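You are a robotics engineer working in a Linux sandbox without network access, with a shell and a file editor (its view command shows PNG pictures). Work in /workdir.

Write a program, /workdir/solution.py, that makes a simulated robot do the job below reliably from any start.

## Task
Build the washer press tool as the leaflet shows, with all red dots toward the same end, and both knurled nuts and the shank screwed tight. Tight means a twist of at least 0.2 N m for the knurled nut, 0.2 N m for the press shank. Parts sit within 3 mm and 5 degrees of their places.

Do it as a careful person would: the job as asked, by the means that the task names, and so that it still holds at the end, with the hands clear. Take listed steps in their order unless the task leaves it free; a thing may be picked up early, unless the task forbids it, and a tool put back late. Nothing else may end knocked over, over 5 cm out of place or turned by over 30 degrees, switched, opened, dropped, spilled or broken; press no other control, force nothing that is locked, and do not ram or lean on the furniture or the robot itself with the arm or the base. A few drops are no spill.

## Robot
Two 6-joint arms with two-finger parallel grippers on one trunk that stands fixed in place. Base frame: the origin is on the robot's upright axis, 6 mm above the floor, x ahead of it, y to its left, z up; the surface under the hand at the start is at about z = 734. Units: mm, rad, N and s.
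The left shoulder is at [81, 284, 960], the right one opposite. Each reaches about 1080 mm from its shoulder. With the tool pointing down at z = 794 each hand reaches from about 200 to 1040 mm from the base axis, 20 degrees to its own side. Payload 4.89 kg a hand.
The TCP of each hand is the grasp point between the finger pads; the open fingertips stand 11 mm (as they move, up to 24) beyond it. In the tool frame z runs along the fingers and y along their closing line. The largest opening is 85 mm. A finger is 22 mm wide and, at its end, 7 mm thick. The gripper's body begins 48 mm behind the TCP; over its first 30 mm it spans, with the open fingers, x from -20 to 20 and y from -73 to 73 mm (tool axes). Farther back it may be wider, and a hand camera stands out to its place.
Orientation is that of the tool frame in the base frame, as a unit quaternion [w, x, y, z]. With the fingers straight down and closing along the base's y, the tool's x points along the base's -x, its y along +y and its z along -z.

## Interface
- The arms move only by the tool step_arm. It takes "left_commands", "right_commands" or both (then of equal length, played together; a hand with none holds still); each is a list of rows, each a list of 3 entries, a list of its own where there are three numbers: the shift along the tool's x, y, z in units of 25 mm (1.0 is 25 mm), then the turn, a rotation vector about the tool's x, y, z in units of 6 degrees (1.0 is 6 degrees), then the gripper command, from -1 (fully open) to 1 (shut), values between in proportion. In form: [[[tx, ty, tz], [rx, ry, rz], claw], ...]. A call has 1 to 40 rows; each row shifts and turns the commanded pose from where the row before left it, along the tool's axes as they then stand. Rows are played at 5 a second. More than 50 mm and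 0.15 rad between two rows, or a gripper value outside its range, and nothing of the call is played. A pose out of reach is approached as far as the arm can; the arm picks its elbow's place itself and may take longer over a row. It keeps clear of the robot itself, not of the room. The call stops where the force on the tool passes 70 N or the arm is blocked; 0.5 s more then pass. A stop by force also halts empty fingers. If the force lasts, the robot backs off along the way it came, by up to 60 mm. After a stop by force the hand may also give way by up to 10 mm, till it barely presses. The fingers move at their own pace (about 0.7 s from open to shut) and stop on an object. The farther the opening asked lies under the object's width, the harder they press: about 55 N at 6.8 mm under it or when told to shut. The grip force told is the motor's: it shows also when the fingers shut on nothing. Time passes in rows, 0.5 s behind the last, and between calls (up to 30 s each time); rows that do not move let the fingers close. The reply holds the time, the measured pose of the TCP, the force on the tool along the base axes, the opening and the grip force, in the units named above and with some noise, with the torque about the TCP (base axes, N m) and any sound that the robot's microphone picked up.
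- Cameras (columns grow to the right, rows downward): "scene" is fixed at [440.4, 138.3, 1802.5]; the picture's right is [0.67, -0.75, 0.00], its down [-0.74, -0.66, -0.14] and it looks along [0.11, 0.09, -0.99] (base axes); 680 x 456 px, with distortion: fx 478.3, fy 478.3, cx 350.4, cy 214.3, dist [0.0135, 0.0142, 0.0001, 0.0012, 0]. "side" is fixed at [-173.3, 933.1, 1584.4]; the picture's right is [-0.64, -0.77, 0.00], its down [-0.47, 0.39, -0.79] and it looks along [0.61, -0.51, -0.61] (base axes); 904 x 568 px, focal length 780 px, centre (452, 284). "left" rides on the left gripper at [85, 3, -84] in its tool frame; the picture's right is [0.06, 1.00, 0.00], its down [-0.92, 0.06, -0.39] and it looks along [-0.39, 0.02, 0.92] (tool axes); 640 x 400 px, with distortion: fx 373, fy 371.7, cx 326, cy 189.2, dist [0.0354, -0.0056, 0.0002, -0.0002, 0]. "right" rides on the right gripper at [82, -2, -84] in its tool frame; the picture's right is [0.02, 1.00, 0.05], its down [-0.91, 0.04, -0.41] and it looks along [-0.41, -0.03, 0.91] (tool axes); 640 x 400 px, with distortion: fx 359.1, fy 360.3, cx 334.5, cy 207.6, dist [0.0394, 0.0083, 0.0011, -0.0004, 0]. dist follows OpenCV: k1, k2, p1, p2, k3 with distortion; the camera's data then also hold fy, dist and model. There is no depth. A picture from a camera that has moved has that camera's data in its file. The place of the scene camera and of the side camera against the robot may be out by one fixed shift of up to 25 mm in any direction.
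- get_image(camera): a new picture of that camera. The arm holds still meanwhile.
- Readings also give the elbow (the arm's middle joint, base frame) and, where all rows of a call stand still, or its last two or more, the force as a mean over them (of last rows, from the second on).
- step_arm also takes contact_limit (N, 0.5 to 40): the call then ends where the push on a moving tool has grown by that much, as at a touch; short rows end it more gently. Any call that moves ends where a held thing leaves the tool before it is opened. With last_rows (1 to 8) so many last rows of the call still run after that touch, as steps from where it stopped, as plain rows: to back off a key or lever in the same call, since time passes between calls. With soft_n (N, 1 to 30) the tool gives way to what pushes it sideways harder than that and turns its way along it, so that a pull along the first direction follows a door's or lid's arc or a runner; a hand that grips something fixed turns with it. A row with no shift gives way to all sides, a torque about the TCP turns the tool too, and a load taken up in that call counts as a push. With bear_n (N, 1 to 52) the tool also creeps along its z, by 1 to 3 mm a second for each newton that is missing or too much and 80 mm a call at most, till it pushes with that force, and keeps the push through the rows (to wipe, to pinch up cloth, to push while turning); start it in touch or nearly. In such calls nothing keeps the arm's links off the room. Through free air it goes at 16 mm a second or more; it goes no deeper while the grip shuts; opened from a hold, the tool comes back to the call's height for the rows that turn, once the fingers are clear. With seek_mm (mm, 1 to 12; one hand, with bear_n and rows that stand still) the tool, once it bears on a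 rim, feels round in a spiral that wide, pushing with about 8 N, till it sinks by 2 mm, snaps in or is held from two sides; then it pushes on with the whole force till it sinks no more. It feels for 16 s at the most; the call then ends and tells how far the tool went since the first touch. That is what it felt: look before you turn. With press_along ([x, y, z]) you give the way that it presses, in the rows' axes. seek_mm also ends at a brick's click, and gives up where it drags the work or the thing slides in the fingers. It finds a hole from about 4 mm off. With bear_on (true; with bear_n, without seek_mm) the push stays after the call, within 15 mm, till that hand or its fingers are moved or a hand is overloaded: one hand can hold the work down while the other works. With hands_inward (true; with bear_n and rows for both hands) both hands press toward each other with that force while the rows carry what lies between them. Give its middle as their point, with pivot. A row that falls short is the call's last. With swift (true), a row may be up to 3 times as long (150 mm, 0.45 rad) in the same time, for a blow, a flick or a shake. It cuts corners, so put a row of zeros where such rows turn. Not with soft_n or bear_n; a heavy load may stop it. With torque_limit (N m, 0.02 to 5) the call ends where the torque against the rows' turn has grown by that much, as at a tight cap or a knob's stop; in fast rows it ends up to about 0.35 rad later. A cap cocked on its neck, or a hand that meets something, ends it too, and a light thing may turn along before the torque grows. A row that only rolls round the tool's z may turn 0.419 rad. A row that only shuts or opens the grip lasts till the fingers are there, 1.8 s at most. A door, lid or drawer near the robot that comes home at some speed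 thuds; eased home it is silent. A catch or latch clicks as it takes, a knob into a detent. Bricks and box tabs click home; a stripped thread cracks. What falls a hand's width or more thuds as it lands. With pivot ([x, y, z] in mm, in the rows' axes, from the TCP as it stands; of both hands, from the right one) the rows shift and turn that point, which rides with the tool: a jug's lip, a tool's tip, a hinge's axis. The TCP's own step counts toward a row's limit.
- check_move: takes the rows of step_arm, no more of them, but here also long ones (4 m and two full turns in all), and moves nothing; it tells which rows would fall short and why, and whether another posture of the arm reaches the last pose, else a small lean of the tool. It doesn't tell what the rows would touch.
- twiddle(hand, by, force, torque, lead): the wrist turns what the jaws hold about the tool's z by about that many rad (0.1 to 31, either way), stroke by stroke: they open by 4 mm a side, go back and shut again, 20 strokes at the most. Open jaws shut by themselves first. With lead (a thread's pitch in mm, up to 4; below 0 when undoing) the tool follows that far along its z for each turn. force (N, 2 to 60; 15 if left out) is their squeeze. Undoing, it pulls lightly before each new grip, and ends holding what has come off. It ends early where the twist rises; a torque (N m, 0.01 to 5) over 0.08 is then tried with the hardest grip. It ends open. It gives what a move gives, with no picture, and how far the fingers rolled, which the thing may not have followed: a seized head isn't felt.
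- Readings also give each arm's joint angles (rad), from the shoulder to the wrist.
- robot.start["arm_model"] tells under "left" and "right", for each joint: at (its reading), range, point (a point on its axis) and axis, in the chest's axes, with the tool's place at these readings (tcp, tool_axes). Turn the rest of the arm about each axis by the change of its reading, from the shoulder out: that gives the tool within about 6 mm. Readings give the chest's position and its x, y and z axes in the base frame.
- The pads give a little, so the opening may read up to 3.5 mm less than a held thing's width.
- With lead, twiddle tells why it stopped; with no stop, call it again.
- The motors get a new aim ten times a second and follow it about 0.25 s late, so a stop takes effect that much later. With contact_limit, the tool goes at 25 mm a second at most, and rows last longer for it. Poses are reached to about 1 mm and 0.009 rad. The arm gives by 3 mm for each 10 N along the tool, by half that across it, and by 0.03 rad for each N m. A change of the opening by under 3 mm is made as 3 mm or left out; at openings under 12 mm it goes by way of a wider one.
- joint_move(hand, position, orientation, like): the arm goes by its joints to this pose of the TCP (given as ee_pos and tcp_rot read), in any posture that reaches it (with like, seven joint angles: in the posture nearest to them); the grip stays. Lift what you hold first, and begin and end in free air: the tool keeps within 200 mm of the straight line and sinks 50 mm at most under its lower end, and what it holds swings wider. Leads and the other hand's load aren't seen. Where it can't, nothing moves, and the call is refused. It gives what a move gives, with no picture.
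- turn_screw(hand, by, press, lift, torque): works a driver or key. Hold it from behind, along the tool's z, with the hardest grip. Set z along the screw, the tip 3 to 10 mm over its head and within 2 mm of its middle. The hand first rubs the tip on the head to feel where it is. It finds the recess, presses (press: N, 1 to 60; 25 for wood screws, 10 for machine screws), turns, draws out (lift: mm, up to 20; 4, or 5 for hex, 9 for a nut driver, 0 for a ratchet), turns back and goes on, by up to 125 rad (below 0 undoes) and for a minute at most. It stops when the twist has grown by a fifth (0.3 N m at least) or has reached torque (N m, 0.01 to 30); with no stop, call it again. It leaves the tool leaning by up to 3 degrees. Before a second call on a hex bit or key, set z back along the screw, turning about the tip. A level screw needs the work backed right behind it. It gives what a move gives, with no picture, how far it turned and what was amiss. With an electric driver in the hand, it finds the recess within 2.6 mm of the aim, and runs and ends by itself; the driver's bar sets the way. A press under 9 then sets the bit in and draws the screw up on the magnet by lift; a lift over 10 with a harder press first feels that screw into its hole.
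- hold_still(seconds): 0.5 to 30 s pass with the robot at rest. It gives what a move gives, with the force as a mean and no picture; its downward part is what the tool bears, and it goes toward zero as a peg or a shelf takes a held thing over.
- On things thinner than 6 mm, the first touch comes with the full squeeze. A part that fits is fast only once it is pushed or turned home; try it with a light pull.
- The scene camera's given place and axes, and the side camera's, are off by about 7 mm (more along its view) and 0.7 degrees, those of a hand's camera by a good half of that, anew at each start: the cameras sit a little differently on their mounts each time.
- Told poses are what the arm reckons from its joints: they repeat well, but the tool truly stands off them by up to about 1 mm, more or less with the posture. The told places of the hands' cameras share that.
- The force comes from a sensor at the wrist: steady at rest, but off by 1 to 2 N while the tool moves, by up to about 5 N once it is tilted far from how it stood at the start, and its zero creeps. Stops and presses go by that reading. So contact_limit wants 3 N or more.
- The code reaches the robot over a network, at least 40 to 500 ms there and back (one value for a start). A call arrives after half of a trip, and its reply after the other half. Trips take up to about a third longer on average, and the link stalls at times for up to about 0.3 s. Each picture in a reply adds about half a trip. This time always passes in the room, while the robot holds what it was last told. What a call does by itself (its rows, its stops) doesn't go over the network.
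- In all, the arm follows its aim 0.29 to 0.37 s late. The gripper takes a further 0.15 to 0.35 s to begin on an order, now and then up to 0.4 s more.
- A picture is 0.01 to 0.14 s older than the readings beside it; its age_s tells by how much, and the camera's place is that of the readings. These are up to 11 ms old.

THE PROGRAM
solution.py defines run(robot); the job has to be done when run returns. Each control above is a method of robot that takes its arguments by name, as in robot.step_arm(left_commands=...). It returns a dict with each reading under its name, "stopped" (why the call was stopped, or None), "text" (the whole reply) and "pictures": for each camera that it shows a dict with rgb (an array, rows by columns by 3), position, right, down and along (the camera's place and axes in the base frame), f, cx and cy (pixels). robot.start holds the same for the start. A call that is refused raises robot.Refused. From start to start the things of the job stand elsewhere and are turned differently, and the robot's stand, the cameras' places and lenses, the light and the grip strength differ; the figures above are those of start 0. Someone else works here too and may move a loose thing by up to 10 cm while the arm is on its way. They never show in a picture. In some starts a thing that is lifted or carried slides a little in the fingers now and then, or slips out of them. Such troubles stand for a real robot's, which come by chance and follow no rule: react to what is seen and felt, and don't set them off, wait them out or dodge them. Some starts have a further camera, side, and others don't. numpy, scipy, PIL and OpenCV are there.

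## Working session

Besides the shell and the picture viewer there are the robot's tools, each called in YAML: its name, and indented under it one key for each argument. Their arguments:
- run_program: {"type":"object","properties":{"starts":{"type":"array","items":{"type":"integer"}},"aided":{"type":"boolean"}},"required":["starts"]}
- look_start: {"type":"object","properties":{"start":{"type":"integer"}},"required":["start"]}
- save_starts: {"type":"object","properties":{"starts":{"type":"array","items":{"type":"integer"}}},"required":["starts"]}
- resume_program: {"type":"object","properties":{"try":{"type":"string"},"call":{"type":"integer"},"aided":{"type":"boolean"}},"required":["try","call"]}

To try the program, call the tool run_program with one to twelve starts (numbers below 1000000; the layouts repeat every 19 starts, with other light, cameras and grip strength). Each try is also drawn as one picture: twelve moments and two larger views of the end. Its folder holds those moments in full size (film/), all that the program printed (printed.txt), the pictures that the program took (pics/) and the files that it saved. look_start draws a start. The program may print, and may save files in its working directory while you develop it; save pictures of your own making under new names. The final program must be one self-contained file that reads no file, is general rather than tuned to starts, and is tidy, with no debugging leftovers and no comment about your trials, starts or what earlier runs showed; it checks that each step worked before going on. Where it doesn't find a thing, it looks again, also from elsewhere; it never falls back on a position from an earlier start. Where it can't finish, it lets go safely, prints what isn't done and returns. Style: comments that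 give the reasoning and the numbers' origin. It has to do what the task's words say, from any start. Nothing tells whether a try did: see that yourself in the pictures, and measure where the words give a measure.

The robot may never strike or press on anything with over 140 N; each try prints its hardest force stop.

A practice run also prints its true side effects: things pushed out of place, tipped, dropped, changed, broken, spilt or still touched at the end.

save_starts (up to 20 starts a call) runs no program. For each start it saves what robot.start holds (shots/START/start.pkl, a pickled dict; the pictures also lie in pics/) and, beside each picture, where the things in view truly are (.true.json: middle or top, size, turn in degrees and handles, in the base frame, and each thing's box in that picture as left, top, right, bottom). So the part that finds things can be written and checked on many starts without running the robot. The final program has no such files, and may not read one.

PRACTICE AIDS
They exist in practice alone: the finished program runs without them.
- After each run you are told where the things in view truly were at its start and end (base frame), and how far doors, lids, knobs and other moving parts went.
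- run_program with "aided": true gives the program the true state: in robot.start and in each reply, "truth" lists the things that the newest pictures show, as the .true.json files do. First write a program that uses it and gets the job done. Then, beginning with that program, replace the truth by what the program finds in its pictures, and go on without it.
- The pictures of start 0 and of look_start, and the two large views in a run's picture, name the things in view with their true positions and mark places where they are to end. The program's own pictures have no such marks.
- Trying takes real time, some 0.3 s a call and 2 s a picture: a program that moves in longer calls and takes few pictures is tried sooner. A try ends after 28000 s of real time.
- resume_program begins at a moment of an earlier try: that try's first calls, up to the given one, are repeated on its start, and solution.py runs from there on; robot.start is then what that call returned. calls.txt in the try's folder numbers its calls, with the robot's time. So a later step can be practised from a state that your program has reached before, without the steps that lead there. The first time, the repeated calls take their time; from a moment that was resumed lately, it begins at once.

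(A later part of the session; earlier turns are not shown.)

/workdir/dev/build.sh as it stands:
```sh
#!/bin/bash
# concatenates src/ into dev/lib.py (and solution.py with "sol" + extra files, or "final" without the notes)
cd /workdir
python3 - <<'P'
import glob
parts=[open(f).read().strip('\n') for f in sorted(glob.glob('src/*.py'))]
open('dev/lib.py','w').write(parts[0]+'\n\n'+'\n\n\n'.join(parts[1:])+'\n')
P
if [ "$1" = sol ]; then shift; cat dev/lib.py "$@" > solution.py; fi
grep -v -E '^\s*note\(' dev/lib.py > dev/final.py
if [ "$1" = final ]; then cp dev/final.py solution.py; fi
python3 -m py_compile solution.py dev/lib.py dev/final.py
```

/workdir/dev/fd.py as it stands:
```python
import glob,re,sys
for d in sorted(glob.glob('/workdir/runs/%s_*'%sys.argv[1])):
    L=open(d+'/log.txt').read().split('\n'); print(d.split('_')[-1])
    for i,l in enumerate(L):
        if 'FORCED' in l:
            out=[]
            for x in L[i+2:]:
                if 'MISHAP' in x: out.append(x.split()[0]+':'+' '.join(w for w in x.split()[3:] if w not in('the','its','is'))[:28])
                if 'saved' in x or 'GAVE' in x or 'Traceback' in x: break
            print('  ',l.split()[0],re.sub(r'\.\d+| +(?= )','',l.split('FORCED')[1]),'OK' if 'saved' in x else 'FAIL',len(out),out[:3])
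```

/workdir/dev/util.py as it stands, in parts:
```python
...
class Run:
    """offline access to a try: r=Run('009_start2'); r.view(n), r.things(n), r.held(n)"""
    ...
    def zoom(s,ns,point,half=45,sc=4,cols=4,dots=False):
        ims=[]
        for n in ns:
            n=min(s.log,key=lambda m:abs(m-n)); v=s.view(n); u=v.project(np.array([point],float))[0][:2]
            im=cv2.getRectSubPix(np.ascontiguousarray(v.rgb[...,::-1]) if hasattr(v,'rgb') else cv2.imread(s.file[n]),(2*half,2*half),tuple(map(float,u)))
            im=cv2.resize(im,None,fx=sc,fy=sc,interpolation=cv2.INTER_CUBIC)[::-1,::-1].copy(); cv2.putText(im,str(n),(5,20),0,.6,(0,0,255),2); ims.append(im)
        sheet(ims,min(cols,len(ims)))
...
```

run_program:
  starts: [97,98,99,103,106,107,110,100,104]
  aided: true

```text
start 97: the program ran to its end; ended at 1203 s after 606 calls; force stops 0; side effects: none; picture: runs/032_start97/film.png
truly, at the start (base frame, mm): press tool bolster middle [737.0, -49.0, 773.0], turned -77.0 degrees; die plate middle [699.0, 277.0, 768.0], turned -94.0 degrees; stripper plate middle [692.0, 167.0, 766.0], turned -94.0 degrees; punch plate middle [867.0, 244.0, 770.0], turned 118.0 degrees; backing plate middle [562.0, 13.0, 749.0], turned -21.0 degrees; locating dowel middle [585.0, -246.0, 777.0], turned -110.0 degrees; small die ring middle [539.0, -378.0, 748.0], turned -177.0 degrees; strip guide middle [620.0, 177.0, 765.0], turned -94.0 degrees; guide pillar middle [819.0, -285.0, 810.0], turned -46.0 degrees; urethane spring middle [619.0, -432.0, 784.0], turned -166.0 degrees; small punch middle [729.0, -446.0, 785.0], turned 20.0 degrees; locating dowel middle [592.0, -286.0, 777.0], turned -80.0 degrees; large die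 ring middle [781.0, -440.0, 761.0], turned -40.0 degrees; strip guide middle [569.0, 180.0, 765.0], turned -94.0 degrees; guide pillar middle [794.0, -363.0, 810.0], turned 83.0 degrees; urethane spring middle [722.0, -335.0, 784.0], turned -30.0 degrees
truly, at the end (base frame, mm): press tool bolster middle [737.0, -49.0, 773.0], turned -77.0 degrees; die plate middle [737.0, -50.0, 771.0], turned -77.0 degrees; stripper plate middle [737.0, -49.0, 792.0], turned -77.0 degrees; punch plate middle [737.0, -49.0, 848.0], turned -77.0 degrees; backing plate middle [737.0, -49.0, 852.0], turned -77.0 degrees; locating dowel middle [709.0, -21.0, 775.0], turned -97.0 degrees; small die ring middle [732.0, -31.0, 771.0], turned -152.0 degrees; strip guide middle [717.0, -54.0, 782.0], turned -77.0 degrees; guide pillar middle [752.0, -114.0, 802.0], turned -33.0 degrees; urethane spring middle [722.0, 15.0, 795.0], turned -122.0 degrees; small punch middle [733.0, -31.0, 820.0], turned 127.0 degrees; locating dowel middle [764.0, -78.0, 775.0], turned -81.0 degrees; large die ring middle [741.0, -68.0, 771.0], turned -132.0 degrees; strip guide middle [757.0, -45.0, 782.0], turned -77.0 degrees; guide pillar middle [722.0, 15.0, 802.0], turned 141.0 degrees; urethane spring middle [752.0, -113.0, 795.0], turned -26.0 degrees

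start 98: the program ran to its end; ended at 2091 s after 987 calls; force stops 0; side effects: press stripper is still touched; picture: runs/032_start98/film.png
truly, at the start (base frame, mm): press tool bolster middle [691.0, 71.0, 761.0], turned -87.0 degrees; die plate middle [593.0, 350.0, 758.0], turned -84.0 degrees; stripper plate middle [604.0, 239.0, 756.0], turned -84.0 degrees; punch plate middle [720.0, 310.0, 764.0], turned 116.0 degrees; backing plate middle [541.0, 448.0, 739.0], turned 7.0 degrees; locating dowel middle [587.0, -205.0, 765.0], turned 171.0 degrees; small die ring middle [856.0, -128.0, 738.0], turned 123.0 degrees; strip guide middle [535.0, 237.0, 755.0], turned -84.0 degrees; guide pillar middle [755.0, -185.0, 796.0], turned -145.0 degrees; urethane spring middle [818.0, -75.0, 761.0], turned -78.0 degrees; small punch middle [759.0, -314.0, 773.0], turned -125.0 degrees; locating dowel middle [575.0, -261.0, 765.0], turned 145.0 degrees; large die ring middle [881.0, -275.0, 738.0], turned -12.0 degrees; strip guide middle [485.0, 233.0, 755.0], turned -84.0 degrees; guide pillar middle [805.0, -228.0, 796.0], turned 162.0 degrees; urethane spring middle [730.0, -236.0, 772.0], turned 169.0 degrees
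truly, at the end (base frame, mm): press tool bolster middle [691.0, 71.0, 761.0], turned -87.0 degrees; die plate middle [691.0, 71.0, 760.0], turned -88.0 degrees; stripper plate middle [690.0, 71.0, 782.0], turned -87.0 degrees; punch plate middle [720.0, 310.0, 764.0], turned 116.0 degrees; backing plate middle [541.0, 448.0, 739.0], turned 7.0 degrees; locating dowel middle [685.0, -99.0, 735.0], turned -170.0 degrees; small die ring middle [689.0, 89.0, 770.0], turned 136.0 degrees; strip guide middle [710.0, 72.0, 770.0], turned -88.0 degrees; guide pillar middle [755.0, -185.0, 796.0], turned -145.0 degrees; urethane spring middle [818.0, -75.0, 761.0], turned -78.0 degrees; small punch middle [759.0, -314.0, 773.0], turned -125.0 degrees; locating dowel middle [712.0, 40.0, 763.0], turned 168.0 degrees; large die ring middle [692.0, 53.0, 760.0], turned 17.0 degrees; strip guide middle [672.0, 70.0, 770.0], turned -88.0 degrees; guide pillar middle [805.0, -228.0, 796.0], turned 162.0 degrees; urethane spring middle [730.0, -236.0, 772.0], turned 169.0 degrees
gave up no dowel is in sight
^^^^^^^^^^^^^^^^^^^^^^^^^^^^^^^^^^^^^^^^^^
  File "solution.py", line 1217, in play
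    reply = self.robot.step_arm(**{self.side + "_commands": rows}, **options)
  File "solution.py", line 2247, in call
    if _S['t'] > CAP or _time.time() - _T0 > 60 * WALL: raise RuntimeError('time cap')
                                                        ^^^^^^^^^^^^^^^^^^^^^^^^^^^^^^
RuntimeError: time cap

start 99: the program ran to its end; ended at 2057 s after 932 calls; force stops 0; side effects: press dowel0 on the floor; press guide0 is still touched; picture: runs/032_start99/film.png
truly, at the start (base frame, mm): press tool bolster middle [740.0, 65.0, 762.0], turned -57.0 degrees; die plate middle [711.0, 316.0, 757.0], turned -109.0 degrees; stripper plate middle [701.0, 422.0, 755.0], turned 169.0 degrees; punch plate middle [594.0, 536.0, 753.0], turned 177.0 degrees; backing plate middle [567.0, 131.0, 739.0], turned 93.0 degrees; locating dowel middle [645.0, -128.0, 767.0], turned 127.0 degrees; small die ring middle [918.0, -82.0, 738.0], turned 88.0 degrees; strip guide middle [625.0, 316.0, 754.0], turned -86.0 degrees; guide pillar middle [823.0, -110.0, 800.0], turned 60.0 degrees; urethane spring middle [939.0, -214.0, 761.0], turned -34.0 degrees; small punch middle [795.0, -257.0, 775.0], turned 78.0 degrees; locating dowel middle [622.0, -199.0, 767.0], turned 91.0 degrees; large die ring middle [592.0, -34.0, 738.0], turned -169.0 degrees; strip guide middle [574.0, 312.0, 754.0], turned -86.0 degrees; guide pillar middle [860.0, -167.0, 800.0], turned -87.0 degrees; urethane spring middle [791.0, -197.0, 774.0], turned -62.0 degrees
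truly, at the end (base frame, mm): press tool bolster middle [740.0, 65.0, 762.0], turned -57.0 degrees; die plate middle [739.0, 65.0, 760.0], turned -57.0 degrees; stripper plate middle [701.0, 422.0, 755.0], turned 169.0 degrees; punch plate middle [594.0, 536.0, 753.0], turned 177.0 degrees; backing plate middle [567.0, 131.0, 739.0], turned 93.0 degrees; locating dowel middle [818.0, -395.0, -5.0], turned 30.0 degrees; small die ring middle [729.0, 81.0, 760.0], turned 145.0 degrees; strip guide middle [757.0, 77.0, 780.0], turned -57.0 degrees; guide pillar middle [823.0, -110.0, 800.0], turned 60.0 degrees; urethane spring middle [939.0, -214.0, 761.0], turned -34.0 degrees; small punch middle [795.0, -257.0, 775.0], turned 78.0 degrees; locating dowel middle [775.0, 48.0, 765.0], turned 113.0 degrees; large die ring middle [749.0, 50.0, 760.0], turned -178.0 degrees; strip guide middle [757.0, 76.0, 772.0], turned -57.0 degrees; guide pillar middle [860.0, -167.0, 800.0], turned -87.0 degrees; urethane spring middle [791.0, -197.0, 774.0], turned -62.0 degrees
gave up no dowel is in sight
^^^^^^^^^^^^^^^^^^^^^^^^^^^^^^^^^^^^^^^^^^
  File "solution.py", line 1217, in play
    reply = self.robot.step_arm(**{self.side + "_commands": rows}, **options)
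  File "solution.py", line 2247, in call
    if _S['t'] > CAP or _time.time() - _T0 > 60 * WALL: raise RuntimeError('time cap')
                                                        ^^^^^^^^^^^^^^^^^^^^^^^^^^^^^^
RuntimeError: time cap

start 103: the program ran to its end; ended at 1538 s after 726 calls; force stops 0; side effects: none; picture: runs/032_start103/film.png
truly, at the start (base frame, mm): press tool bolster middle [885.0, 30.0, 778.0], turned -85.0 degrees; die plate middle [852.0, 413.0, 774.0], turned -85.0 degrees; stripper plate middle [877.0, 290.0, 772.0], turned -100.0 degrees; punch plate middle [971.0, 434.0, 781.0], turned 171.0 degrees; backing plate middle [700.0, 149.0, 754.0], turned -149.0 degrees; locating dowel middle [720.0, -184.0, 782.0], turned 44.0 degrees; small die ring middle [935.0, -380.0, 753.0], turned -4.0 degrees; strip guide middle [790.0, 294.0, 771.0], turned -85.0 degrees; guide pillar middle [918.0, -170.0, 815.0], turned 47.0 degrees; urethane spring middle [742.0, -73.0, 777.0], turned 152.0 degrees; small punch middle [860.0, -296.0, 790.0], turned -95.0 degrees; locating dowel middle [728.0, -236.0, 782.0], turned 37.0 degrees; large die ring middle [698.0, -236.0, 766.0], turned 95.0 degrees; strip guide middle [738.0, 290.0, 771.0], turned -85.0 degrees; guide pillar middle [913.0, -206.0, 815.0], turned -123.0 degrees; urethane spring middle [841.0, -227.0, 789.0], turned 93.0 degrees
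truly, at the end (base frame, mm): press tool bolster middle [842.0, 47.0, 778.0], turned -90.0 degrees; die plate middle [842.0, 47.0, 776.0], turned -90.0 degrees; stripper plate middle [842.0, 46.0, 797.0], turned -90.0 degrees; punch plate middle [842.0, 46.0, 853.0], turned -90.0 degrees; backing plate middle [843.0, 46.0, 858.0], turned -90.0 degrees; locating dowel middle [863.0, 13.0, 780.0], turned 52.0 degrees; small die ring middle [842.0, 65.0, 776.0], turned 7.0 degrees; strip guide middle [863.0, 47.0, 787.0], turned -90.0 degrees; guide pillar middle [842.0, 112.0, 807.0], turned 67.0 degrees; urethane spring middle [842.0, -20.0, 800.0], turned 153.0 degrees; small punch middle [842.0, 64.0, 826.0], turned -3.0 degrees; locating dowel middle [822.0, 81.0, 780.0], turned 68.0 degrees; large die ring middle [842.0, 28.0, 776.0], turned 80.0 degrees; strip guide middle [822.0, 47.0, 787.0], turned 90.0 degrees; guide pillar middle [842.0, -20.0, 807.0], turned -153.0 degrees; urethane spring middle [842.0, 112.0, 800.0], turned 123.0 degrees

start 106: the program ran to its end; ended at 1152 s after 572 calls; force stops 0; side effects: none; picture: runs/032_start106/film.png
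truly, at the start (base frame, mm): press tool bolster middle [662.0, -76.0, 781.0], turned -106.0 degrees; die plate middle [667.0, 223.0, 775.0], turned -105.0 degrees; stripper plate middle [640.0, 119.0, 773.0], turned -105.0 degrees; punch plate middle [820.0, 195.0, 777.0], turned -95.0 degrees; backing plate middle [535.0, -22.0, 758.0], turned 24.0 degrees; locating dowel middle [479.0, -364.0, 786.0], turned -142.0 degrees; small die ring middle [686.0, -263.0, 757.0], turned -57.0 degrees; strip guide middle [574.0, 130.0, 772.0], turned 90.0 degrees; guide pillar middle [704.0, -357.0, 819.0], turned 100.0 degrees; urethane spring middle [837.0, -42.0, 780.0], turned 129.0 degrees; small punch middle [612.0, -518.0, 794.0], turned -113.0 degrees; locating dowel middle [465.0, -397.0, 786.0], turned 107.0 degrees; large die ring middle [811.0, -512.0, 757.0], turned 99.0 degrees; strip guide middle [529.0, 137.0, 772.0], turned -90.0 degrees; guide pillar middle [706.0, -421.0, 819.0], turned -65.0 degrees; urethane spring middle [657.0, -412.0, 793.0], turned -91.0 degrees
truly, at the end (base frame, mm): press tool bolster middle [662.0, -76.0, 781.0], turned -106.0 degrees; die plate middle [662.0, -76.0, 779.0], turned -106.0 degrees; stripper plate middle [640.0, 119.0, 773.0], turned -105.0 degrees; punch plate middle [820.0, 195.0, 777.0], turned -95.0 degrees; backing plate middle [535.0, -22.0, 758.0], turned 24.0 degrees; locating dowel middle [673.0, -115.0, 784.0], turned -117.0 degrees; small die ring middle [667.0, -58.0, 779.0], turned 27.0 degrees; strip guide middle [629.0, -29.0, 776.0], turned 74.0 degrees; guide pillar middle [704.0, -357.0, 819.0], turned 100.0 degrees; urethane spring middle [837.0, -42.0, 780.0], turned 129.0 degrees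; small punch middle [612.0, -518.0, 794.0], turned -113.0 degrees; locating dowel middle [651.0, -38.0, 784.0], turned 152.0 degrees; large die ring middle [657.0, -94.0, 779.0], turned 107.0 degrees; strip guide middle [682.0, -82.0, 791.0], turned -106.0 degrees; guide pillar middle [706.0, -421.0, 819.0], turned -65.0 degrees; urethane spring middle [657.0, -412.0, 793.0], turned -91.0 degrees
gave up forced: slipped out

start 107: the program ran to its end; ended at 1721 s after 772 calls; force stops 0; side effects: none; picture: runs/032_start107/film.png
truly, at the start (base frame, mm): press tool bolster middle [712.0, 147.0, 765.0], turned -70.0 degrees; die plate middle [696.0, 478.0, 763.0], turned -82.0 degrees; stripper plate middle [711.0, 362.0, 762.0], turned -82.0 degrees; punch plate middle [869.0, 493.0, 763.0], turned -107.0 degrees; backing plate middle [571.0, 216.0, 744.0], turned 31.0 degrees; locating dowel middle [619.0, -66.0, 769.0], turned -111.0 degrees; small die ring middle [566.0, -34.0, 743.0], turned -178.0 degrees; strip guide middle [640.0, 358.0, 761.0], turned -82.0 degrees; guide pillar middle [789.0, -40.0, 799.0], turned 104.0 degrees; urethane spring middle [625.0, -310.0, 764.0], turned 111.0 degrees; small punch middle [773.0, -217.0, 777.0], turned 99.0 degrees; locating dowel middle [634.0, -138.0, 769.0], turned -135.0 degrees; large die ring middle [607.0, 126.0, 743.0], turned 82.0 degrees; strip guide middle [589.0, 351.0, 761.0], turned -82.0 degrees; guide pillar middle [807.0, -90.0, 799.0], turned -19.0 degrees; urethane spring middle [761.0, -125.0, 776.0], turned 106.0 degrees
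truly, at the end (base frame, mm): press tool bolster middle [712.0, 147.0, 765.0], turned -70.0 degrees; die plate middle [712.0, 147.0, 763.0], turned -70.0 degrees; stripper plate middle [712.0, 146.0, 782.0], turned -70.0 degrees; punch plate middle [712.0, 146.0, 833.0], turned -70.0 degrees; backing plate middle [712.0, 147.0, 838.0], turned -70.0 degrees; locating dowel middle [740.0, 124.0, 767.0], turned -177.0 degrees; small die ring middle [706.0, 162.0, 763.0], turned 177.0 degrees; strip guide middle [694.0, 140.0, 774.0], turned 110.0 degrees; guide pillar middle [732.0, 90.0, 792.0], turned 114.0 degrees; urethane spring middle [733.0, 90.0, 785.0], turned 130.0 degrees; small punch middle [706.0, 162.0, 809.0], turned 177.0 degrees; locating dowel middle [684.0, 170.0, 767.0], turned -116.0 degrees; large die ring middle [718.0, 131.0, 763.0], turned 67.0 degrees; strip guide middle [730.0, 153.0, 774.0], turned -70.0 degrees; guide pillar middle [692.0, 203.0, 792.0], turned 11.0 degrees; urethane spring middle [691.0, 203.0, 785.0], turned 125.0 degrees

start 110: the program ran to its end; ended at 1645 s after 869 calls; force stops 0; side effects: none; picture: runs/032_start110/film.png
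truly, at the start (base frame, mm): press tool bolster middle [716.0, -28.0, 765.0], turned -89.0 degrees; die plate middle [772.0, 203.0, 763.0], turned 32.0 degrees; stripper plate middle [724.0, 322.0, 761.0], turned 46.0 degrees; punch plate middle [911.0, 241.0, 756.0], turned 100.0 degrees; backing plate middle [612.0, 343.0, 755.0], turned 109.0 degrees; locating dowel middle [547.0, -240.0, 769.0], turned -117.0 degrees; small die ring middle [462.0, -305.0, 742.0], turned 15.0 degrees; strip guide middle [694.0, 201.0, 760.0], turned -82.0 degrees; guide pillar middle [748.0, -279.0, 800.0], turned 41.0 degrees; urethane spring middle [750.0, -220.0, 764.0], turned 128.0 degrees; small punch middle [632.0, -415.0, 776.0], turned -110.0 degrees; locating dowel middle [532.0, -294.0, 769.0], turned -10.0 degrees; large die ring middle [499.0, -128.0, 742.0], turned -78.0 degrees; strip guide middle [646.0, 195.0, 760.0], turned -82.0 degrees; guide pillar middle [725.0, -353.0, 800.0], turned 112.0 degrees; urethane spring middle [675.0, -343.0, 775.0], turned 179.0 degrees
truly, at the end (base frame, mm): press tool bolster middle [710.0, -33.0, 765.0], turned -90.0 degrees; die plate middle [709.0, -33.0, 763.0], turned -90.0 degrees; stripper plate middle [709.0, -33.0, 782.0], turned -90.0 degrees; punch plate middle [710.0, -33.0, 835.0], turned -90.0 degrees; backing plate middle [709.0, -33.0, 839.0], turned -90.0 degrees; locating dowel middle [729.0, -64.0, 767.0], turned -113.0 degrees; small die ring middle [709.0, -15.0, 763.0], turned 82.0 degrees; strip guide middle [691.0, -32.0, 774.0], turned 90.0 degrees; guide pillar middle [709.0, -94.0, 792.0], turned 61.0 degrees; urethane spring middle [710.0, -95.0, 785.0], turned 135.0 degrees; small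 punch middle [710.0, -15.0, 809.0], turned -7.0 degrees; locating dowel middle [690.0, -1.0, 767.0], turned 157.0 degrees; large die ring middle [709.0, -50.0, 763.0], turned -106.0 degrees; strip guide middle [729.0, -32.0, 774.0], turned -90.0 degrees; guide pillar middle [710.0, 29.0, 792.0], turned 156.0 degrees; urethane spring middle [710.0, 29.0, 785.0], turned -139.0 degrees

start 100: the program ran to its end; ended at 1746 s after 753 calls; force stops 0; side effects: press spring0 on the floor; picture: runs/032_start100/film.png
truly, at the start (base frame, mm): press tool bolster middle [755.0, -32.0, 773.0], turned -83.0 degrees; die plate middle [767.0, 340.0, 769.0], turned -34.0 degrees; stripper plate middle [770.0, 228.0, 767.0], turned -94.0 degrees; punch plate middle [897.0, 330.0, 775.0], turned 56.0 degrees; backing plate middle [589.0, 378.0, 751.0], turned -92.0 degrees; locating dowel middle [566.0, -197.0, 777.0], turned -147.0 degrees; small die ring middle [572.0, -438.0, 750.0], turned -177.0 degrees; strip guide middle [700.0, 238.0, 766.0], turned -94.0 degrees; guide pillar middle [777.0, -194.0, 808.0], turned -164.0 degrees; urethane spring middle [641.0, -398.0, 772.0], turned -53.0 degrees; small punch middle [683.0, -357.0, 785.0], turned 61.0 degrees; locating dowel middle [572.0, -228.0, 777.0], turned 164.0 degrees; large die ring middle [605.0, -294.0, 761.0], turned 82.0 degrees; strip guide middle [650.0, 241.0, 766.0], turned -94.0 degrees; guide pillar middle [779.0, -276.0, 808.0], turned 29.0 degrees; urethane spring middle [693.0, -280.0, 784.0], turned -102.0 degrees
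truly, at the end (base frame, mm): press tool bolster middle [755.0, -32.0, 773.0], turned -83.0 degrees; die plate middle [755.0, -31.0, 771.0], turned -83.0 degrees; stripper plate middle [755.0, -31.0, 790.0], turned -83.0 degrees; punch plate middle [897.0, 330.0, 775.0], turned 56.0 degrees; backing plate middle [589.0, 378.0, 751.0], turned -92.0 degrees; locating dowel middle [778.0, -61.0, 775.0], turned -130.0 degrees; small die ring middle [753.0, -14.0, 771.0], turned -153.0 degrees; strip guide middle [736.0, -34.0, 782.0], turned -83.0 degrees; guide pillar middle [763.0, -93.0, 800.0], turned -156.0 degrees; urethane spring middle [246.0, -163.0, 17.0], turned 127.0 degrees; small punch middle [683.0, -357.0, 785.0], turned 61.0 degrees; locating dowel middle [732.0, -2.0, 775.0], turned -180.0 degrees; large die ring middle [757.0, -49.0, 771.0], turned 87.0 degrees; strip guide middle [774.0, -29.0, 782.0], turned -83.0 degrees; guide pillar middle [748.0, 30.0, 800.0], turned 50.0 degrees; urethane spring middle [762.0, -93.0, 793.0], turned -95.0 degrees
gave up no spring is in sight

start 104: the program ran to its end; ended at 1071 s after 487 calls; force stops 0; side effects: none; picture: runs/032_start104/film.png
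truly, at the start (base frame, mm): press tool bolster middle [733.0, -195.0, 776.0], turned -142.0 degrees; die plate middle [735.0, 70.0, 775.0], turned -61.0 degrees; stripper plate middle [755.0, 185.0, 773.0], turned 107.0 degrees; punch plate middle [892.0, 139.0, 777.0], turned 84.0 degrees; backing plate middle [575.0, -37.0, 755.0], turned 32.0 degrees; locating dowel middle [524.0, -404.0, 780.0], turned 111.0 degrees; small die ring middle [605.0, -181.0, 754.0], turned -118.0 degrees; strip guide middle [665.0, 84.0, 772.0], turned -104.0 degrees; guide pillar middle [696.0, -432.0, 810.0], turned 131.0 degrees; urethane spring middle [538.0, -610.0, 776.0], turned 107.0 degrees; small punch middle [647.0, -521.0, 788.0], turned -96.0 degrees; locating dowel middle [490.0, -438.0, 780.0], turned 176.0 degrees; large die ring middle [494.0, -664.0, 754.0], turned 94.0 degrees; strip guide middle [617.0, 96.0, 772.0], turned -104.0 degrees; guide pillar middle [685.0, -467.0, 810.0], turned -47.0 degrees; urethane spring middle [639.0, -442.0, 787.0], turned -90.0 degrees
truly, at the end (base frame, mm): press tool bolster middle [733.0, -195.0, 776.0], turned -142.0 degrees; die plate middle [734.0, -169.0, 775.0], turned -139.0 degrees; stripper plate middle [755.0, 185.0, 773.0], turned 107.0 degrees; punch plate middle [892.0, 139.0, 777.0], turned 84.0 degrees; backing plate middle [575.0, -37.0, 755.0], turned 32.0 degrees; locating dowel middle [720.0, -229.0, 779.0], turned 128.0 degrees; small die ring middle [605.0, -181.0, 754.0], turned -118.0 degrees; strip guide middle [665.0, 84.0, 772.0], turned -104.0 degrees; guide pillar middle [696.0, -432.0, 810.0], turned 131.0 degrees; urethane spring middle [538.0, -610.0, 776.0], turned 107.0 degrees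; small punch middle [647.0, -521.0, 788.0], turned -96.0 degrees; locating dowel middle [746.0, -161.0, 779.0], turned 165.0 degrees; large die ring middle [494.0, -664.0, 754.0], turned 94.0 degrees; strip guide middle [617.0, 96.0, 772.0], turned -104.0 degrees; guide pillar middle [685.0, -467.0, 810.0], turned -47.0 degrees; urethane spring middle [639.0, -442.0, 787.0], turned -90.0 degrees
gave up no die plate is in sight
```

```bash
cd /workdir && dev/build.sh final; python3 dev/fd.py 032 | cut -c1-260; for s in 98 104 106; do echo == $s; grep -v -E "bolster|measure|load|  #|gripped|last look" runs/032_start$s/log.txt | awk '/FORCED/{buf=""} {buf=buf"\n"$0} /GAVE UP/{print buf; exit}' | cut -c1-170 | head -50; done
```

```text
start100
   190  seat die plate [-0 0 83] OK 0 []
   268  seat strip guide [-0 18 80] OK 0 []
   301  near strip guide [-53 -20 81] OK 0 []
   432  seat pillar [-61 -0 94] OK 0 []
   479  near spring [ 19 -31 159] FAIL 11 ["499:fingers can't get at spring", '650:no spring in sight', '752:no spring in sight']
start103
   281  near large ring [ 43 -15 152] OK 0 []
   369  near strip guide [-85 -24 85] OK 0 []
   422  near strip guide [-23 -22 86] OK 0 []
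start104
   152  near dowel [40 -6 98 ] OK 0 []
   214  near die plate [-13 -17 84] FAIL 11 ['383:no die plate in sight', '486:no die plate in sight', '486:no die plate in sight']
start106
   208  seat large ring [18 0 65] OK 0 []
   230  near small ring [13 13 92] OK 0 []
   286  near strip guide [-57 -49 86 ] OK 0 []
   337  near strip guide [-35 -45 88] FAIL 0 []
start107
   119  seat dowel [30 18 61] OK 1 ['127:dowel not in seat']
   263  near die plate [-32 9 82] OK 0 []
   531  seat strip guide [ 0 -18 80] OK 0 []
   564  seat stripper plate [-0 0 80] OK 0 []
   742  seat small punch [-16 0 142] OK 0 []
   763  seat backing plate [ 0 -0 144] OK 0 []
start110
   118  near dowel [ 90 -33 159] OK 0 []
   388  seat large ring [18 -0 60] OK 1 ['432:large ring not in seat']
   478  near small ring [ 28 -40 84] OK 0 []
   535  seat strip guide [ 0 18 80] OK 0 []
   757  seat punch plate [ -0 -0 150 ] OK 0 []
   859  seat backing plate [ -1 -0 148] OK 0 []
start97
   229  near large ring [ 67 -6 153] OK 0 []
   306  seat strip guide [-0 21 85] OK 0 []
   407  seat pillar [-66 0 99] OK 0 []
   427  seat spring [ 65 -0 169] OK 0 []
   562  near backing plate [-11 -18 155] OK 0 []
start98
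   118  near dowel [111 -25 161] OK 0 []
   518  seat die plate [-0 -0 84 ] OK 0 []
   625  seat small ring [-17 -0 62] OK 0 []
   646  near strip guide [-61 -59 82] OK 0 []
start99
   434  seat die plate [-0 0 88] OK 0 []
   482  seat small ring [-18 -0 65] OK 0 []
   505  seat strip guide [-0 19 85] FAIL 4 ['513:strip guide not in seat', '643:strip guide did not go into ', '772:strip guide did not go into ']
== 98

118 220 FORCED near dowel [111.17 -25.76 161.04]
121 226 MISHAP forced: slipped out
134 253 searched near [669.21 -41.23 908.84] missing ['dowel']
138 265 take dowel right cost 0.02 at [ 574.89 -260.35  766.31] tilt 0.0 lean 0.0
150 288 above [ 0.03 -0.08 15.9 ] entry 11.68 [0.5 0.4 0.2]
151 291 touch [ 0.03 -0.08 10.6 ]
152 293 pushed [-0.06  0.24  9.3 ] [-0.05 -0.01] [-1.  -0.8 12.7]
153 299 wiggled [-0.04  0.14  9.  ] [0.06 0.02] [-1.2 -0.4 12.8]
156 304 end [0.04 0.24 9.  ] [1.8 1.  1.6]
162 316 drive [ 0.3  0.1 -0.1] [-1.1 -0.5  6.6]
163 317 drive [ 0.   0.8 -0.1] [-0.4 -0.5 14.1]
164 319 drive [ 0.4  0.3 -0.7] [-0.5  0.2 19.3]
165 320 drive [ 0.8  0.2 -1.6] [-1.3  0.1 25.2]
166 322 drive [ 0.6  0.4 -2.2] [-0.6 -0.8 30.6]
167 323 drive [ 0.5  0.3 -3.4] [-0.4 -0.4 36.2]
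167 323 press [-0.09 -0.22  4.97]
168 325 press [-0.19 -0.22  4.97]
169 328 press [-0.19 -0.22  4.57]
170 330 pressed [-0.09 -0.32 -0.73] [-0.9 -0.6 51.5]
177 342 SEATED dowel [-1.4  -0.57 -0.51] [-0.  0.  0.] 0.45
177 342 saved 0 cpu 92.79 wall min 8.82
185 360 close look [ 547.21 -203.73  732.42] ['dowel']
195 389 close look [691.21   7.77 754.12] ['dowel']
204 416 close look [668.71 -55.23 732.42] ['dowel']
212 436 close look [ 488.71 -158.73  732.42] ['dowel']
220 458 close look [ 560.71 -253.23  744.1 ] ['dowel']
228 481 found dowel [655.53 -78.59 736.27] [-0.38 -0.93  0.  ] 0.19
228 481 close look [ 641.71 -104.73  732.42] []
232 493 take dowel right cost 11.02 at [655.68 -78.4  736.2 ] tilt 89.4 lean 30.0
255 534 searched near [660.91 -28.76 887.18] missing ['dowel']
264 565 close look [691.91  11.24 754.01] ['dowel']
273 589 close look [ 813.41 -209.26  744.1 ] ['dowel']
281 612 close look [ 498.41 -177.76  732.42] ['dowel']
289 631 close look [462.41 -24.76 732.42] ['dowel']
297 653 close look [678.41 -69.76 732.42] ['dowel']
305 674 close look [ 547.91 -209.26  732.42] ['dowel']
354 739 found pillar [ 755.39 -184.64  797.47] [-0. -0.  1.] 0.19
354 739 found shank [ 673.31 -489.54  744.69] [-0.98 -0.2  -0.01] 0.19
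354 739 found nut [ 870.65 -336.24  742.79] [0.98 0.19 0.02] 0.15
354 739 sweep: missing ['dowel']
362 788 close look [877.46 168.86 732.42] ['dowel']
370 810 close look [742.46 254.36 760.51] ['dowel']
378 829 close look [593.96 335.36 764.66] ['dowel']
386 845 close look [368.96 582.86 732.42] ['dowel']
395 865 close look [ 688.46 -123.64  732.42] ['dowel']
404 889 close look [706.46 402.86 744.1 ] ['dowel']
404 889 MISHAP no dowel is in sight
454 957 found pillar [ 805.   -227.58  797.2 ] [-0.  0.  1.] 0.19
454 957 found pillar [ 755.27 -184.48  797.25] [-0. -0.  1.] 0.15
== 104

214 381 FORCED near die plate [-13.33 -17.79  84.26]
217 386 MISHAP forced: slipped out
230 406 searched near [ 732.94 -173.88  845.66] missing ['die plate']
238 443 close look [ 718.94 -210.38  767.7 ] ['die plate']
246 470 close look [ 745.94 -129.38  767.7 ] ['die plate']
254 496 close look [948.44 -93.38 746.98] ['die plate']
263 520 close look [750.44  46.12 758.24] ['die plate']
272 546 close look [ 781.94 -165.38  767.7 ] ['die plate']
281 575 close look [858.44  50.62 758.24] ['die plate']
331 640 found shank [ 835.42 -366.1   759.27] [-0.99 -0.16 -0.03] 0.12
331 640 sweep: missing ['die plate']
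340 690 close look [ 719.87 -207.66  767.47] ['die plate']
348 716 close look [ 751.37 -131.16  767.47] ['die plate']
356 743 close look [ 490.37 -392.16  758.24] ['die plate']
365 769 close look [710.87  71.34 758.24] ['die plate']
374 795 close look [ 656.87 -531.66  758.24] ['die plate']
383 821 close look [967.37 372.84 746.98] ['die plate']
383 821 MISHAP no die plate is in sight
433 883 found shank [ 835.57 -366.08  759.27] [-0.99 -0.15 -0.03] 0.13
433 883 sweep: missing ['die plate']
442 933 close look [ 720.07 -207.55  767.55] ['die plate']
450 959 close look [ 751.57 -131.05  767.55] ['die plate']
459 989 close look [958.57 368.45 746.98] ['die plate']
468 1011 close look [ 490.57 -392.05  758.24] ['die plate']
477 1036 close look [706.57  62.45 758.24] ['die plate']
486 1062 close look [ 657.07 -531.55  758.24] ['die plate']
486 1062 MISHAP no die plate is in sight
486 1062 MISHAP no die plate is in sight
486 1062 MISHAP no die plate is in sight
486 1062 MISHAP no die plate is in sight
486 1062 MISHAP no die plate is in sight
486 1062 MISHAP no die plate is in sight
486 1062 MISHAP no die plate is in sight
486 1062 MISHAP no die plate is in sight
486 1062 MISHAP no die plate is in sight
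486 1062 MISHAP no die plate is in sight
486 1062 GAVE UP no die plate is in sight
== 106

337 637 FORCED near strip guide [-35.39 -45.54  88.22]
340 642 MISHAP forced: slipped out
353 663 found strip guide [627.21 -30.28 776.47] [-0.  0.  1.] 0.43
353 663 searched near [627.39 -30.29 852.08] missing []
360 687 dragged strip guide [627.31 -30.23 776.45] [ 4.08 14.43  0.  ] [ 4.53 13.42 -0.34] [-1.5 -1.7  4.7]
374 709 found strip guide [627.99 -29.05 776.27] [-0.  0.  1.] 0.44
374 709 searched near [627.31 -30.23 776.45] missing []
381 733 dragged strip guide [627.98 -29.21 776.49] [ 4.06 14.44  0.  ] [ 4.56 13.   -0.48] [-1.5 -1.5  5.4]
395 756 found strip guide [627.85 -29.03 776.52] [-0.  0.  1.] 0.42
395 756 searched near [627.98 -29.21 776.49] missing []
402 780 dragged strip guide [627.98 -29.08 776.25] [ 4.06 14.44  0.  ] [ 4.17 13.86 -0.04] [-1.1 -1.   3.7]
416 802 found strip guide [627.92 -29.09 776.54] [-0.  0.  1.] 0.43
416 802 searched near [627.98 -29.08 776.25] missing []
423 826 dragged strip guide [628.02 -29.08 776.17] [ 4.06 14.44  0.  ] [ 5.12 14.36 -0.06] [-2.  -1.6  5.5]
437 848 found strip guide [627.93 -28.99 776.62] [-0.  0.  1.] 0.43
437 848 searched near [628.02 -29.08 776.17] missing []
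444 871 dragged strip guide [627.96 -29.06 776.52] [ 4.07 14.44  0.  ] [ 5.39 14.15 -0.41] [-0.9 -1.7  5.3]
458 894 found strip guide [627.89 -29.08 776.5 ] [-0.  0.  1.] 0.43
458 894 searched near [627.96 -29.06 776.52] missing []
465 918 dragged strip guide [628.24 -28.96 775.95] [ 4.07 14.44  0.  ] [ 4.81 13.55  0.07] [-1.2 -1.3  4.9]
479 940 found strip guide [627.84 -29.13 776.6 ] [-0.  0.  1.] 0.43
479 940 searched near [628.24 -28.96 775.95] missing []
486 963 dragged strip guide [627.96 -29.08 776.48] [ 4.06 14.44  0.  ] [ 4.59 13.77 -0.57] [-1.2 -1.4  4.9]
500 986 found strip guide [627.96 -29.01 776.68] [-0.  0.  1.] 0.44
500 986 searched near [627.96 -29.08 776.48] missing []
507 1009 dragged strip guide [628.1  -29.01 775.9 ] [ 4.07 14.44  0.  ] [ 5.14 13.2   0.41] [-0.6 -1.3  4.9]
521 1031 found strip guide [628.01 -29.1  776.63] [-0.  0.  1.] 0.43
521 1031 searched near [628.1  -29.01 775.9 ] missing []
528 1054 dragged strip guide [627.99 -29.16 776.26] [ 4.07 14.44  0.  ] [ 4.75 13.94 -0.25] [-1.1 -1.4  5. ]
542 1077 found strip guide [627.96 -29.   776.72] [-0.  0.  1.] 0.43
542 1077 searched near [627.99 -29.16 776.26] missing []
549 1100 dragged strip guide [627.95 -29.03 776.06] [ 4.07 14.44  0.  ] [ 4.7  13.12  0.15] [-0.8 -1.2  5.2]
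563 1123 found strip guide [627.9  -29.06 776.63] [-0.  0.  1.] 0.44
563 1123 searched near [627.95 -29.03 776.06] missing []
570 1145 dragged strip guide [627.89 -29.14 776.79] [ 4.07 14.44  0.  ] [ 4.95 13.23 -0.78] [-0.8 -1.4  4.6]
571 1147 GAVE UP forced: slipped out
```

```bash
cd /workdir && grep -h dragged runs/032_*/log.txt | grep -v "627\|628"; echo; sed -n '/saved s/,/GAVE/p' runs/032_start99/log.txt | grep -v -E "drive|press" | cut -c1-220 | head -40; echo; grep -E "^(23[2-9]|24[0-9]|25[0-5]) " runs/032_start98/log.txt | cut -c1-250; echo;  grep -E "^(479|48[0-9]|49[0-9]|5[01][0-9]) " runs/032_start100/log.txt | cut -c1-200; cat dev/drops.py
```

```text
697 1515 dragged strip guide [622.68 131.83 734.98] [-29.97   1.29   0.  ] [-28.89   2.06  -0.21] [2.  0.3 3.3]

105 168 saved s cpu 71.67 wall min 6.27
109 207 measure dowel [ 0.82 -0.12  1.07] [0.55]
109 207 take dowel left cost 0.01 at [ 621.71 -198.42  767.42] tilt 0.0 lean 0.0
114 214 last look [ 0.32 -0.19 -0.04] 0.45
116 219 gripped -0.25 [ 0.3 -0.1 -0.2]
117 219 load [-0.78  0.03 51.6 ] [-0.32 -0.06 -0.  ] 0.34
120 228 load now [-0.06  0.13  0.23] -0.25 0.42
120 228 bolster [0.34 0.35 0.85] 0.25 0.73
123 233 above [ 0.47  0.62 16.91] entry 12.37 [ 0.6 -0.2 -0.4]
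124 236 touch [ 0.53  0.35 10.61]
125 239 pushed [0.69 0.09 1.41] [-0.09  0.07] [-0.9 -0.2  9.5]
129 245 end [0.61 0.12 1.31] [-0.6 -0.5  7.9]
143 275 bolster [ 0.15 -0.2  -0.19] -0.01 0.77
143 275 measure dowel [-0.24 -0.05  0.08] [0.55 0.55 0.55 0.43 0.43]
143 275 SEATED dowel [-0.24 -0.05  0.08] [ 0.   -0.    0.01] 0.55
143 275 saved 0 cpu 72.95 wall min 7.4
147 285 measure dowel [ 1.01 -0.15  1.25] [0.56]
147 285 take dowel left cost 0.01 at [ 645.03 -127.39  767.63] tilt 0.0 lean 0.0
152 292 last look [-0.21  0.06 -0.07] 0.48
154 297 gripped -0.25 [ 0.4  0.2 -0.1]
155 297 load [ 0.19 -0.06 50.89] [0.1  0.39 0.  ] 0.3
157 302   # step_arm {} | heard: thud stopped in row 11 (left hand): the held thing left the tool; the commanded pose is now the measured one
157 302 MISHAP the left hand did not arrive: stopped in row 11 (left hand): the held thing left the tool; the commanded pose is now the measured one
170 330 bolster [-0.93 -0.03 -0.84] 0.0 0.83
170 330 measure large ring [ 1.49  0.02 -0.41] [0.15 0.15 0.15 0.14 0.14 0.14 0.15 0.15 0.17]
170 330 found large ring [589.19 -18.17 737.65] [ 0. -0.  1.] 0.49
170 330 searched near [666.81 -51.44 898.43] missing ['dowel']
178 352 close look [ 810.31 -213.94  742.75] ['dowel']
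186 373 close look [ 603.31 -159.94  730.38] ['dowel']
196 399 close look [702.31 119.06 753.15] ['dowel']
204 419 close look [513.31 150.56 730.38] ['dowel']
212 438 close look [769.81  11.06 753.15] ['dowel']
221 462 close look [ 868.81 -195.94  742.75] ['dowel']
270 530 bolster [ 0.47 -0.   -0.04] -0.17 0.69
270 530 sweep: missing ['dowel']
278 576 close look [670.94 316.34 742.75] ['dowel']
286 599 close look [526.94 455.84 742.75] ['dowel']
294 619 close look [702.44 122.84 753.12] ['dowel']
302 638 close look [715.94 329.84 764.93] ['dowel']
311 664 close look [ 603.44 -156.16  742.75] ['dowel']

232 493 measure dowel [ 0.15  0.19 -0.54] [0.49 0.34 0.41 0.28 0.33 0.27 0.33]
232 493 take dowel right cost 11.02 at [655.68 -78.4  736.2 ] tilt 89.4 lean 30.0
237 501 last look [-0.36 -0.72  0.09] 0.55
239 505 gripped -0.58 [0.8 0.5 1.6]
240 505 load [20.95 -0.15 17.42] [ 0.11 -0.16 -0.04] 0.33
242 511   # step_arm {} | heard: thud stopped in row 12 (right hand): the held thing left the tool; the commanded pose is now the measured one
242 511 MISHAP the right hand did not arrive: stopped in row 12 (right hand): the held thing left the tool; the commanded pose is now the measured one
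255 534 bolster [0.06 0.17 0.22] 0.02 0.74
255 534 searched near [660.91 -28.76 887.18] missing ['dowel']

479 1043 FORCED near spring [ 19.34 -31.43 159.21]
482 1049 MISHAP forced: slipped out
495 1072 bolster [-0.24  0.01 -0.05] 0.02 0.73
495 1072 measure shank [ 0.03 -0.19 -0.28] [0.71 0.52 0.71 0.71 0.33 0.34 0.25 0.26 0.48]
495 1072 found spring [ 947.28 -126.06  768.78] [ 0.82 -0.25  0.51] 0.09
495 1072 searched near [727.37 -53.67 917.9 ] missing []
499 1100 measure spring [ 4.43  3.42 -3.47] [0.4  0.31 0.27 0.24 0.17 0.02 0.06]
499 1100 MISHAP the fingers can't get at the spring
511 1127 bolster [ 0.05 -0.19  0.08] 0.05 0.71
511 1127 searched near [ 951.71 -122.64  768.31] missing ['spring']
519 1151 close look [ 811.71 -213.14  755.16] ['spring']
import glob,re
for d in sorted(glob.glob('/workdir/runs/0*')):
    try: L=open(d+'/log.txt').read().split('\n')
    except: continue
    for i,l in enumerate(L):
        if 'MISHAP' in l and ('left the tool' in l or 'slipped out' in l or 'did not come along' in l):
            tk=[x for x in L[:i] if ' take ' in x][-1:] or ['']; gr=[x for x in L[:i] if ' gripped ' in x][-1:] or ['0 0']
            kind=re.search(r'take (.*?) (left|right)',tk[0]); kind=kind[1] if kind else '?'
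            nx=[]
            for x in L[i+1:]:
                if 'found '+kind in x or 'searched near' in x: nx.append(re.sub(r'\.\d+| +(?= )','',x.split(' ',2)[2]).replace('found '+kind,'F').replace('searched near','S'))
                if 'searched near' in x or 'saved' in x: break
            print(d[-11:],kind,'dt',int(l.split()[1])-int(gr[0].split()[1]),'thud' if 'thud' in l else '',re.findall(r'row \d+|along|slipped',l),'lean',tk[0].split()[-1] if tk[0] else '',*nx)
```

```bash
cd /workdir/dev && cat > t.py <<'E'
from util import *
r=Run('032_start98'); r.zoom([244,246,248,250,252,255,291,293,295,297,389,395],(685,-99,735),75,2,4)
E
python3 t.py
```

```text
(no output)
```

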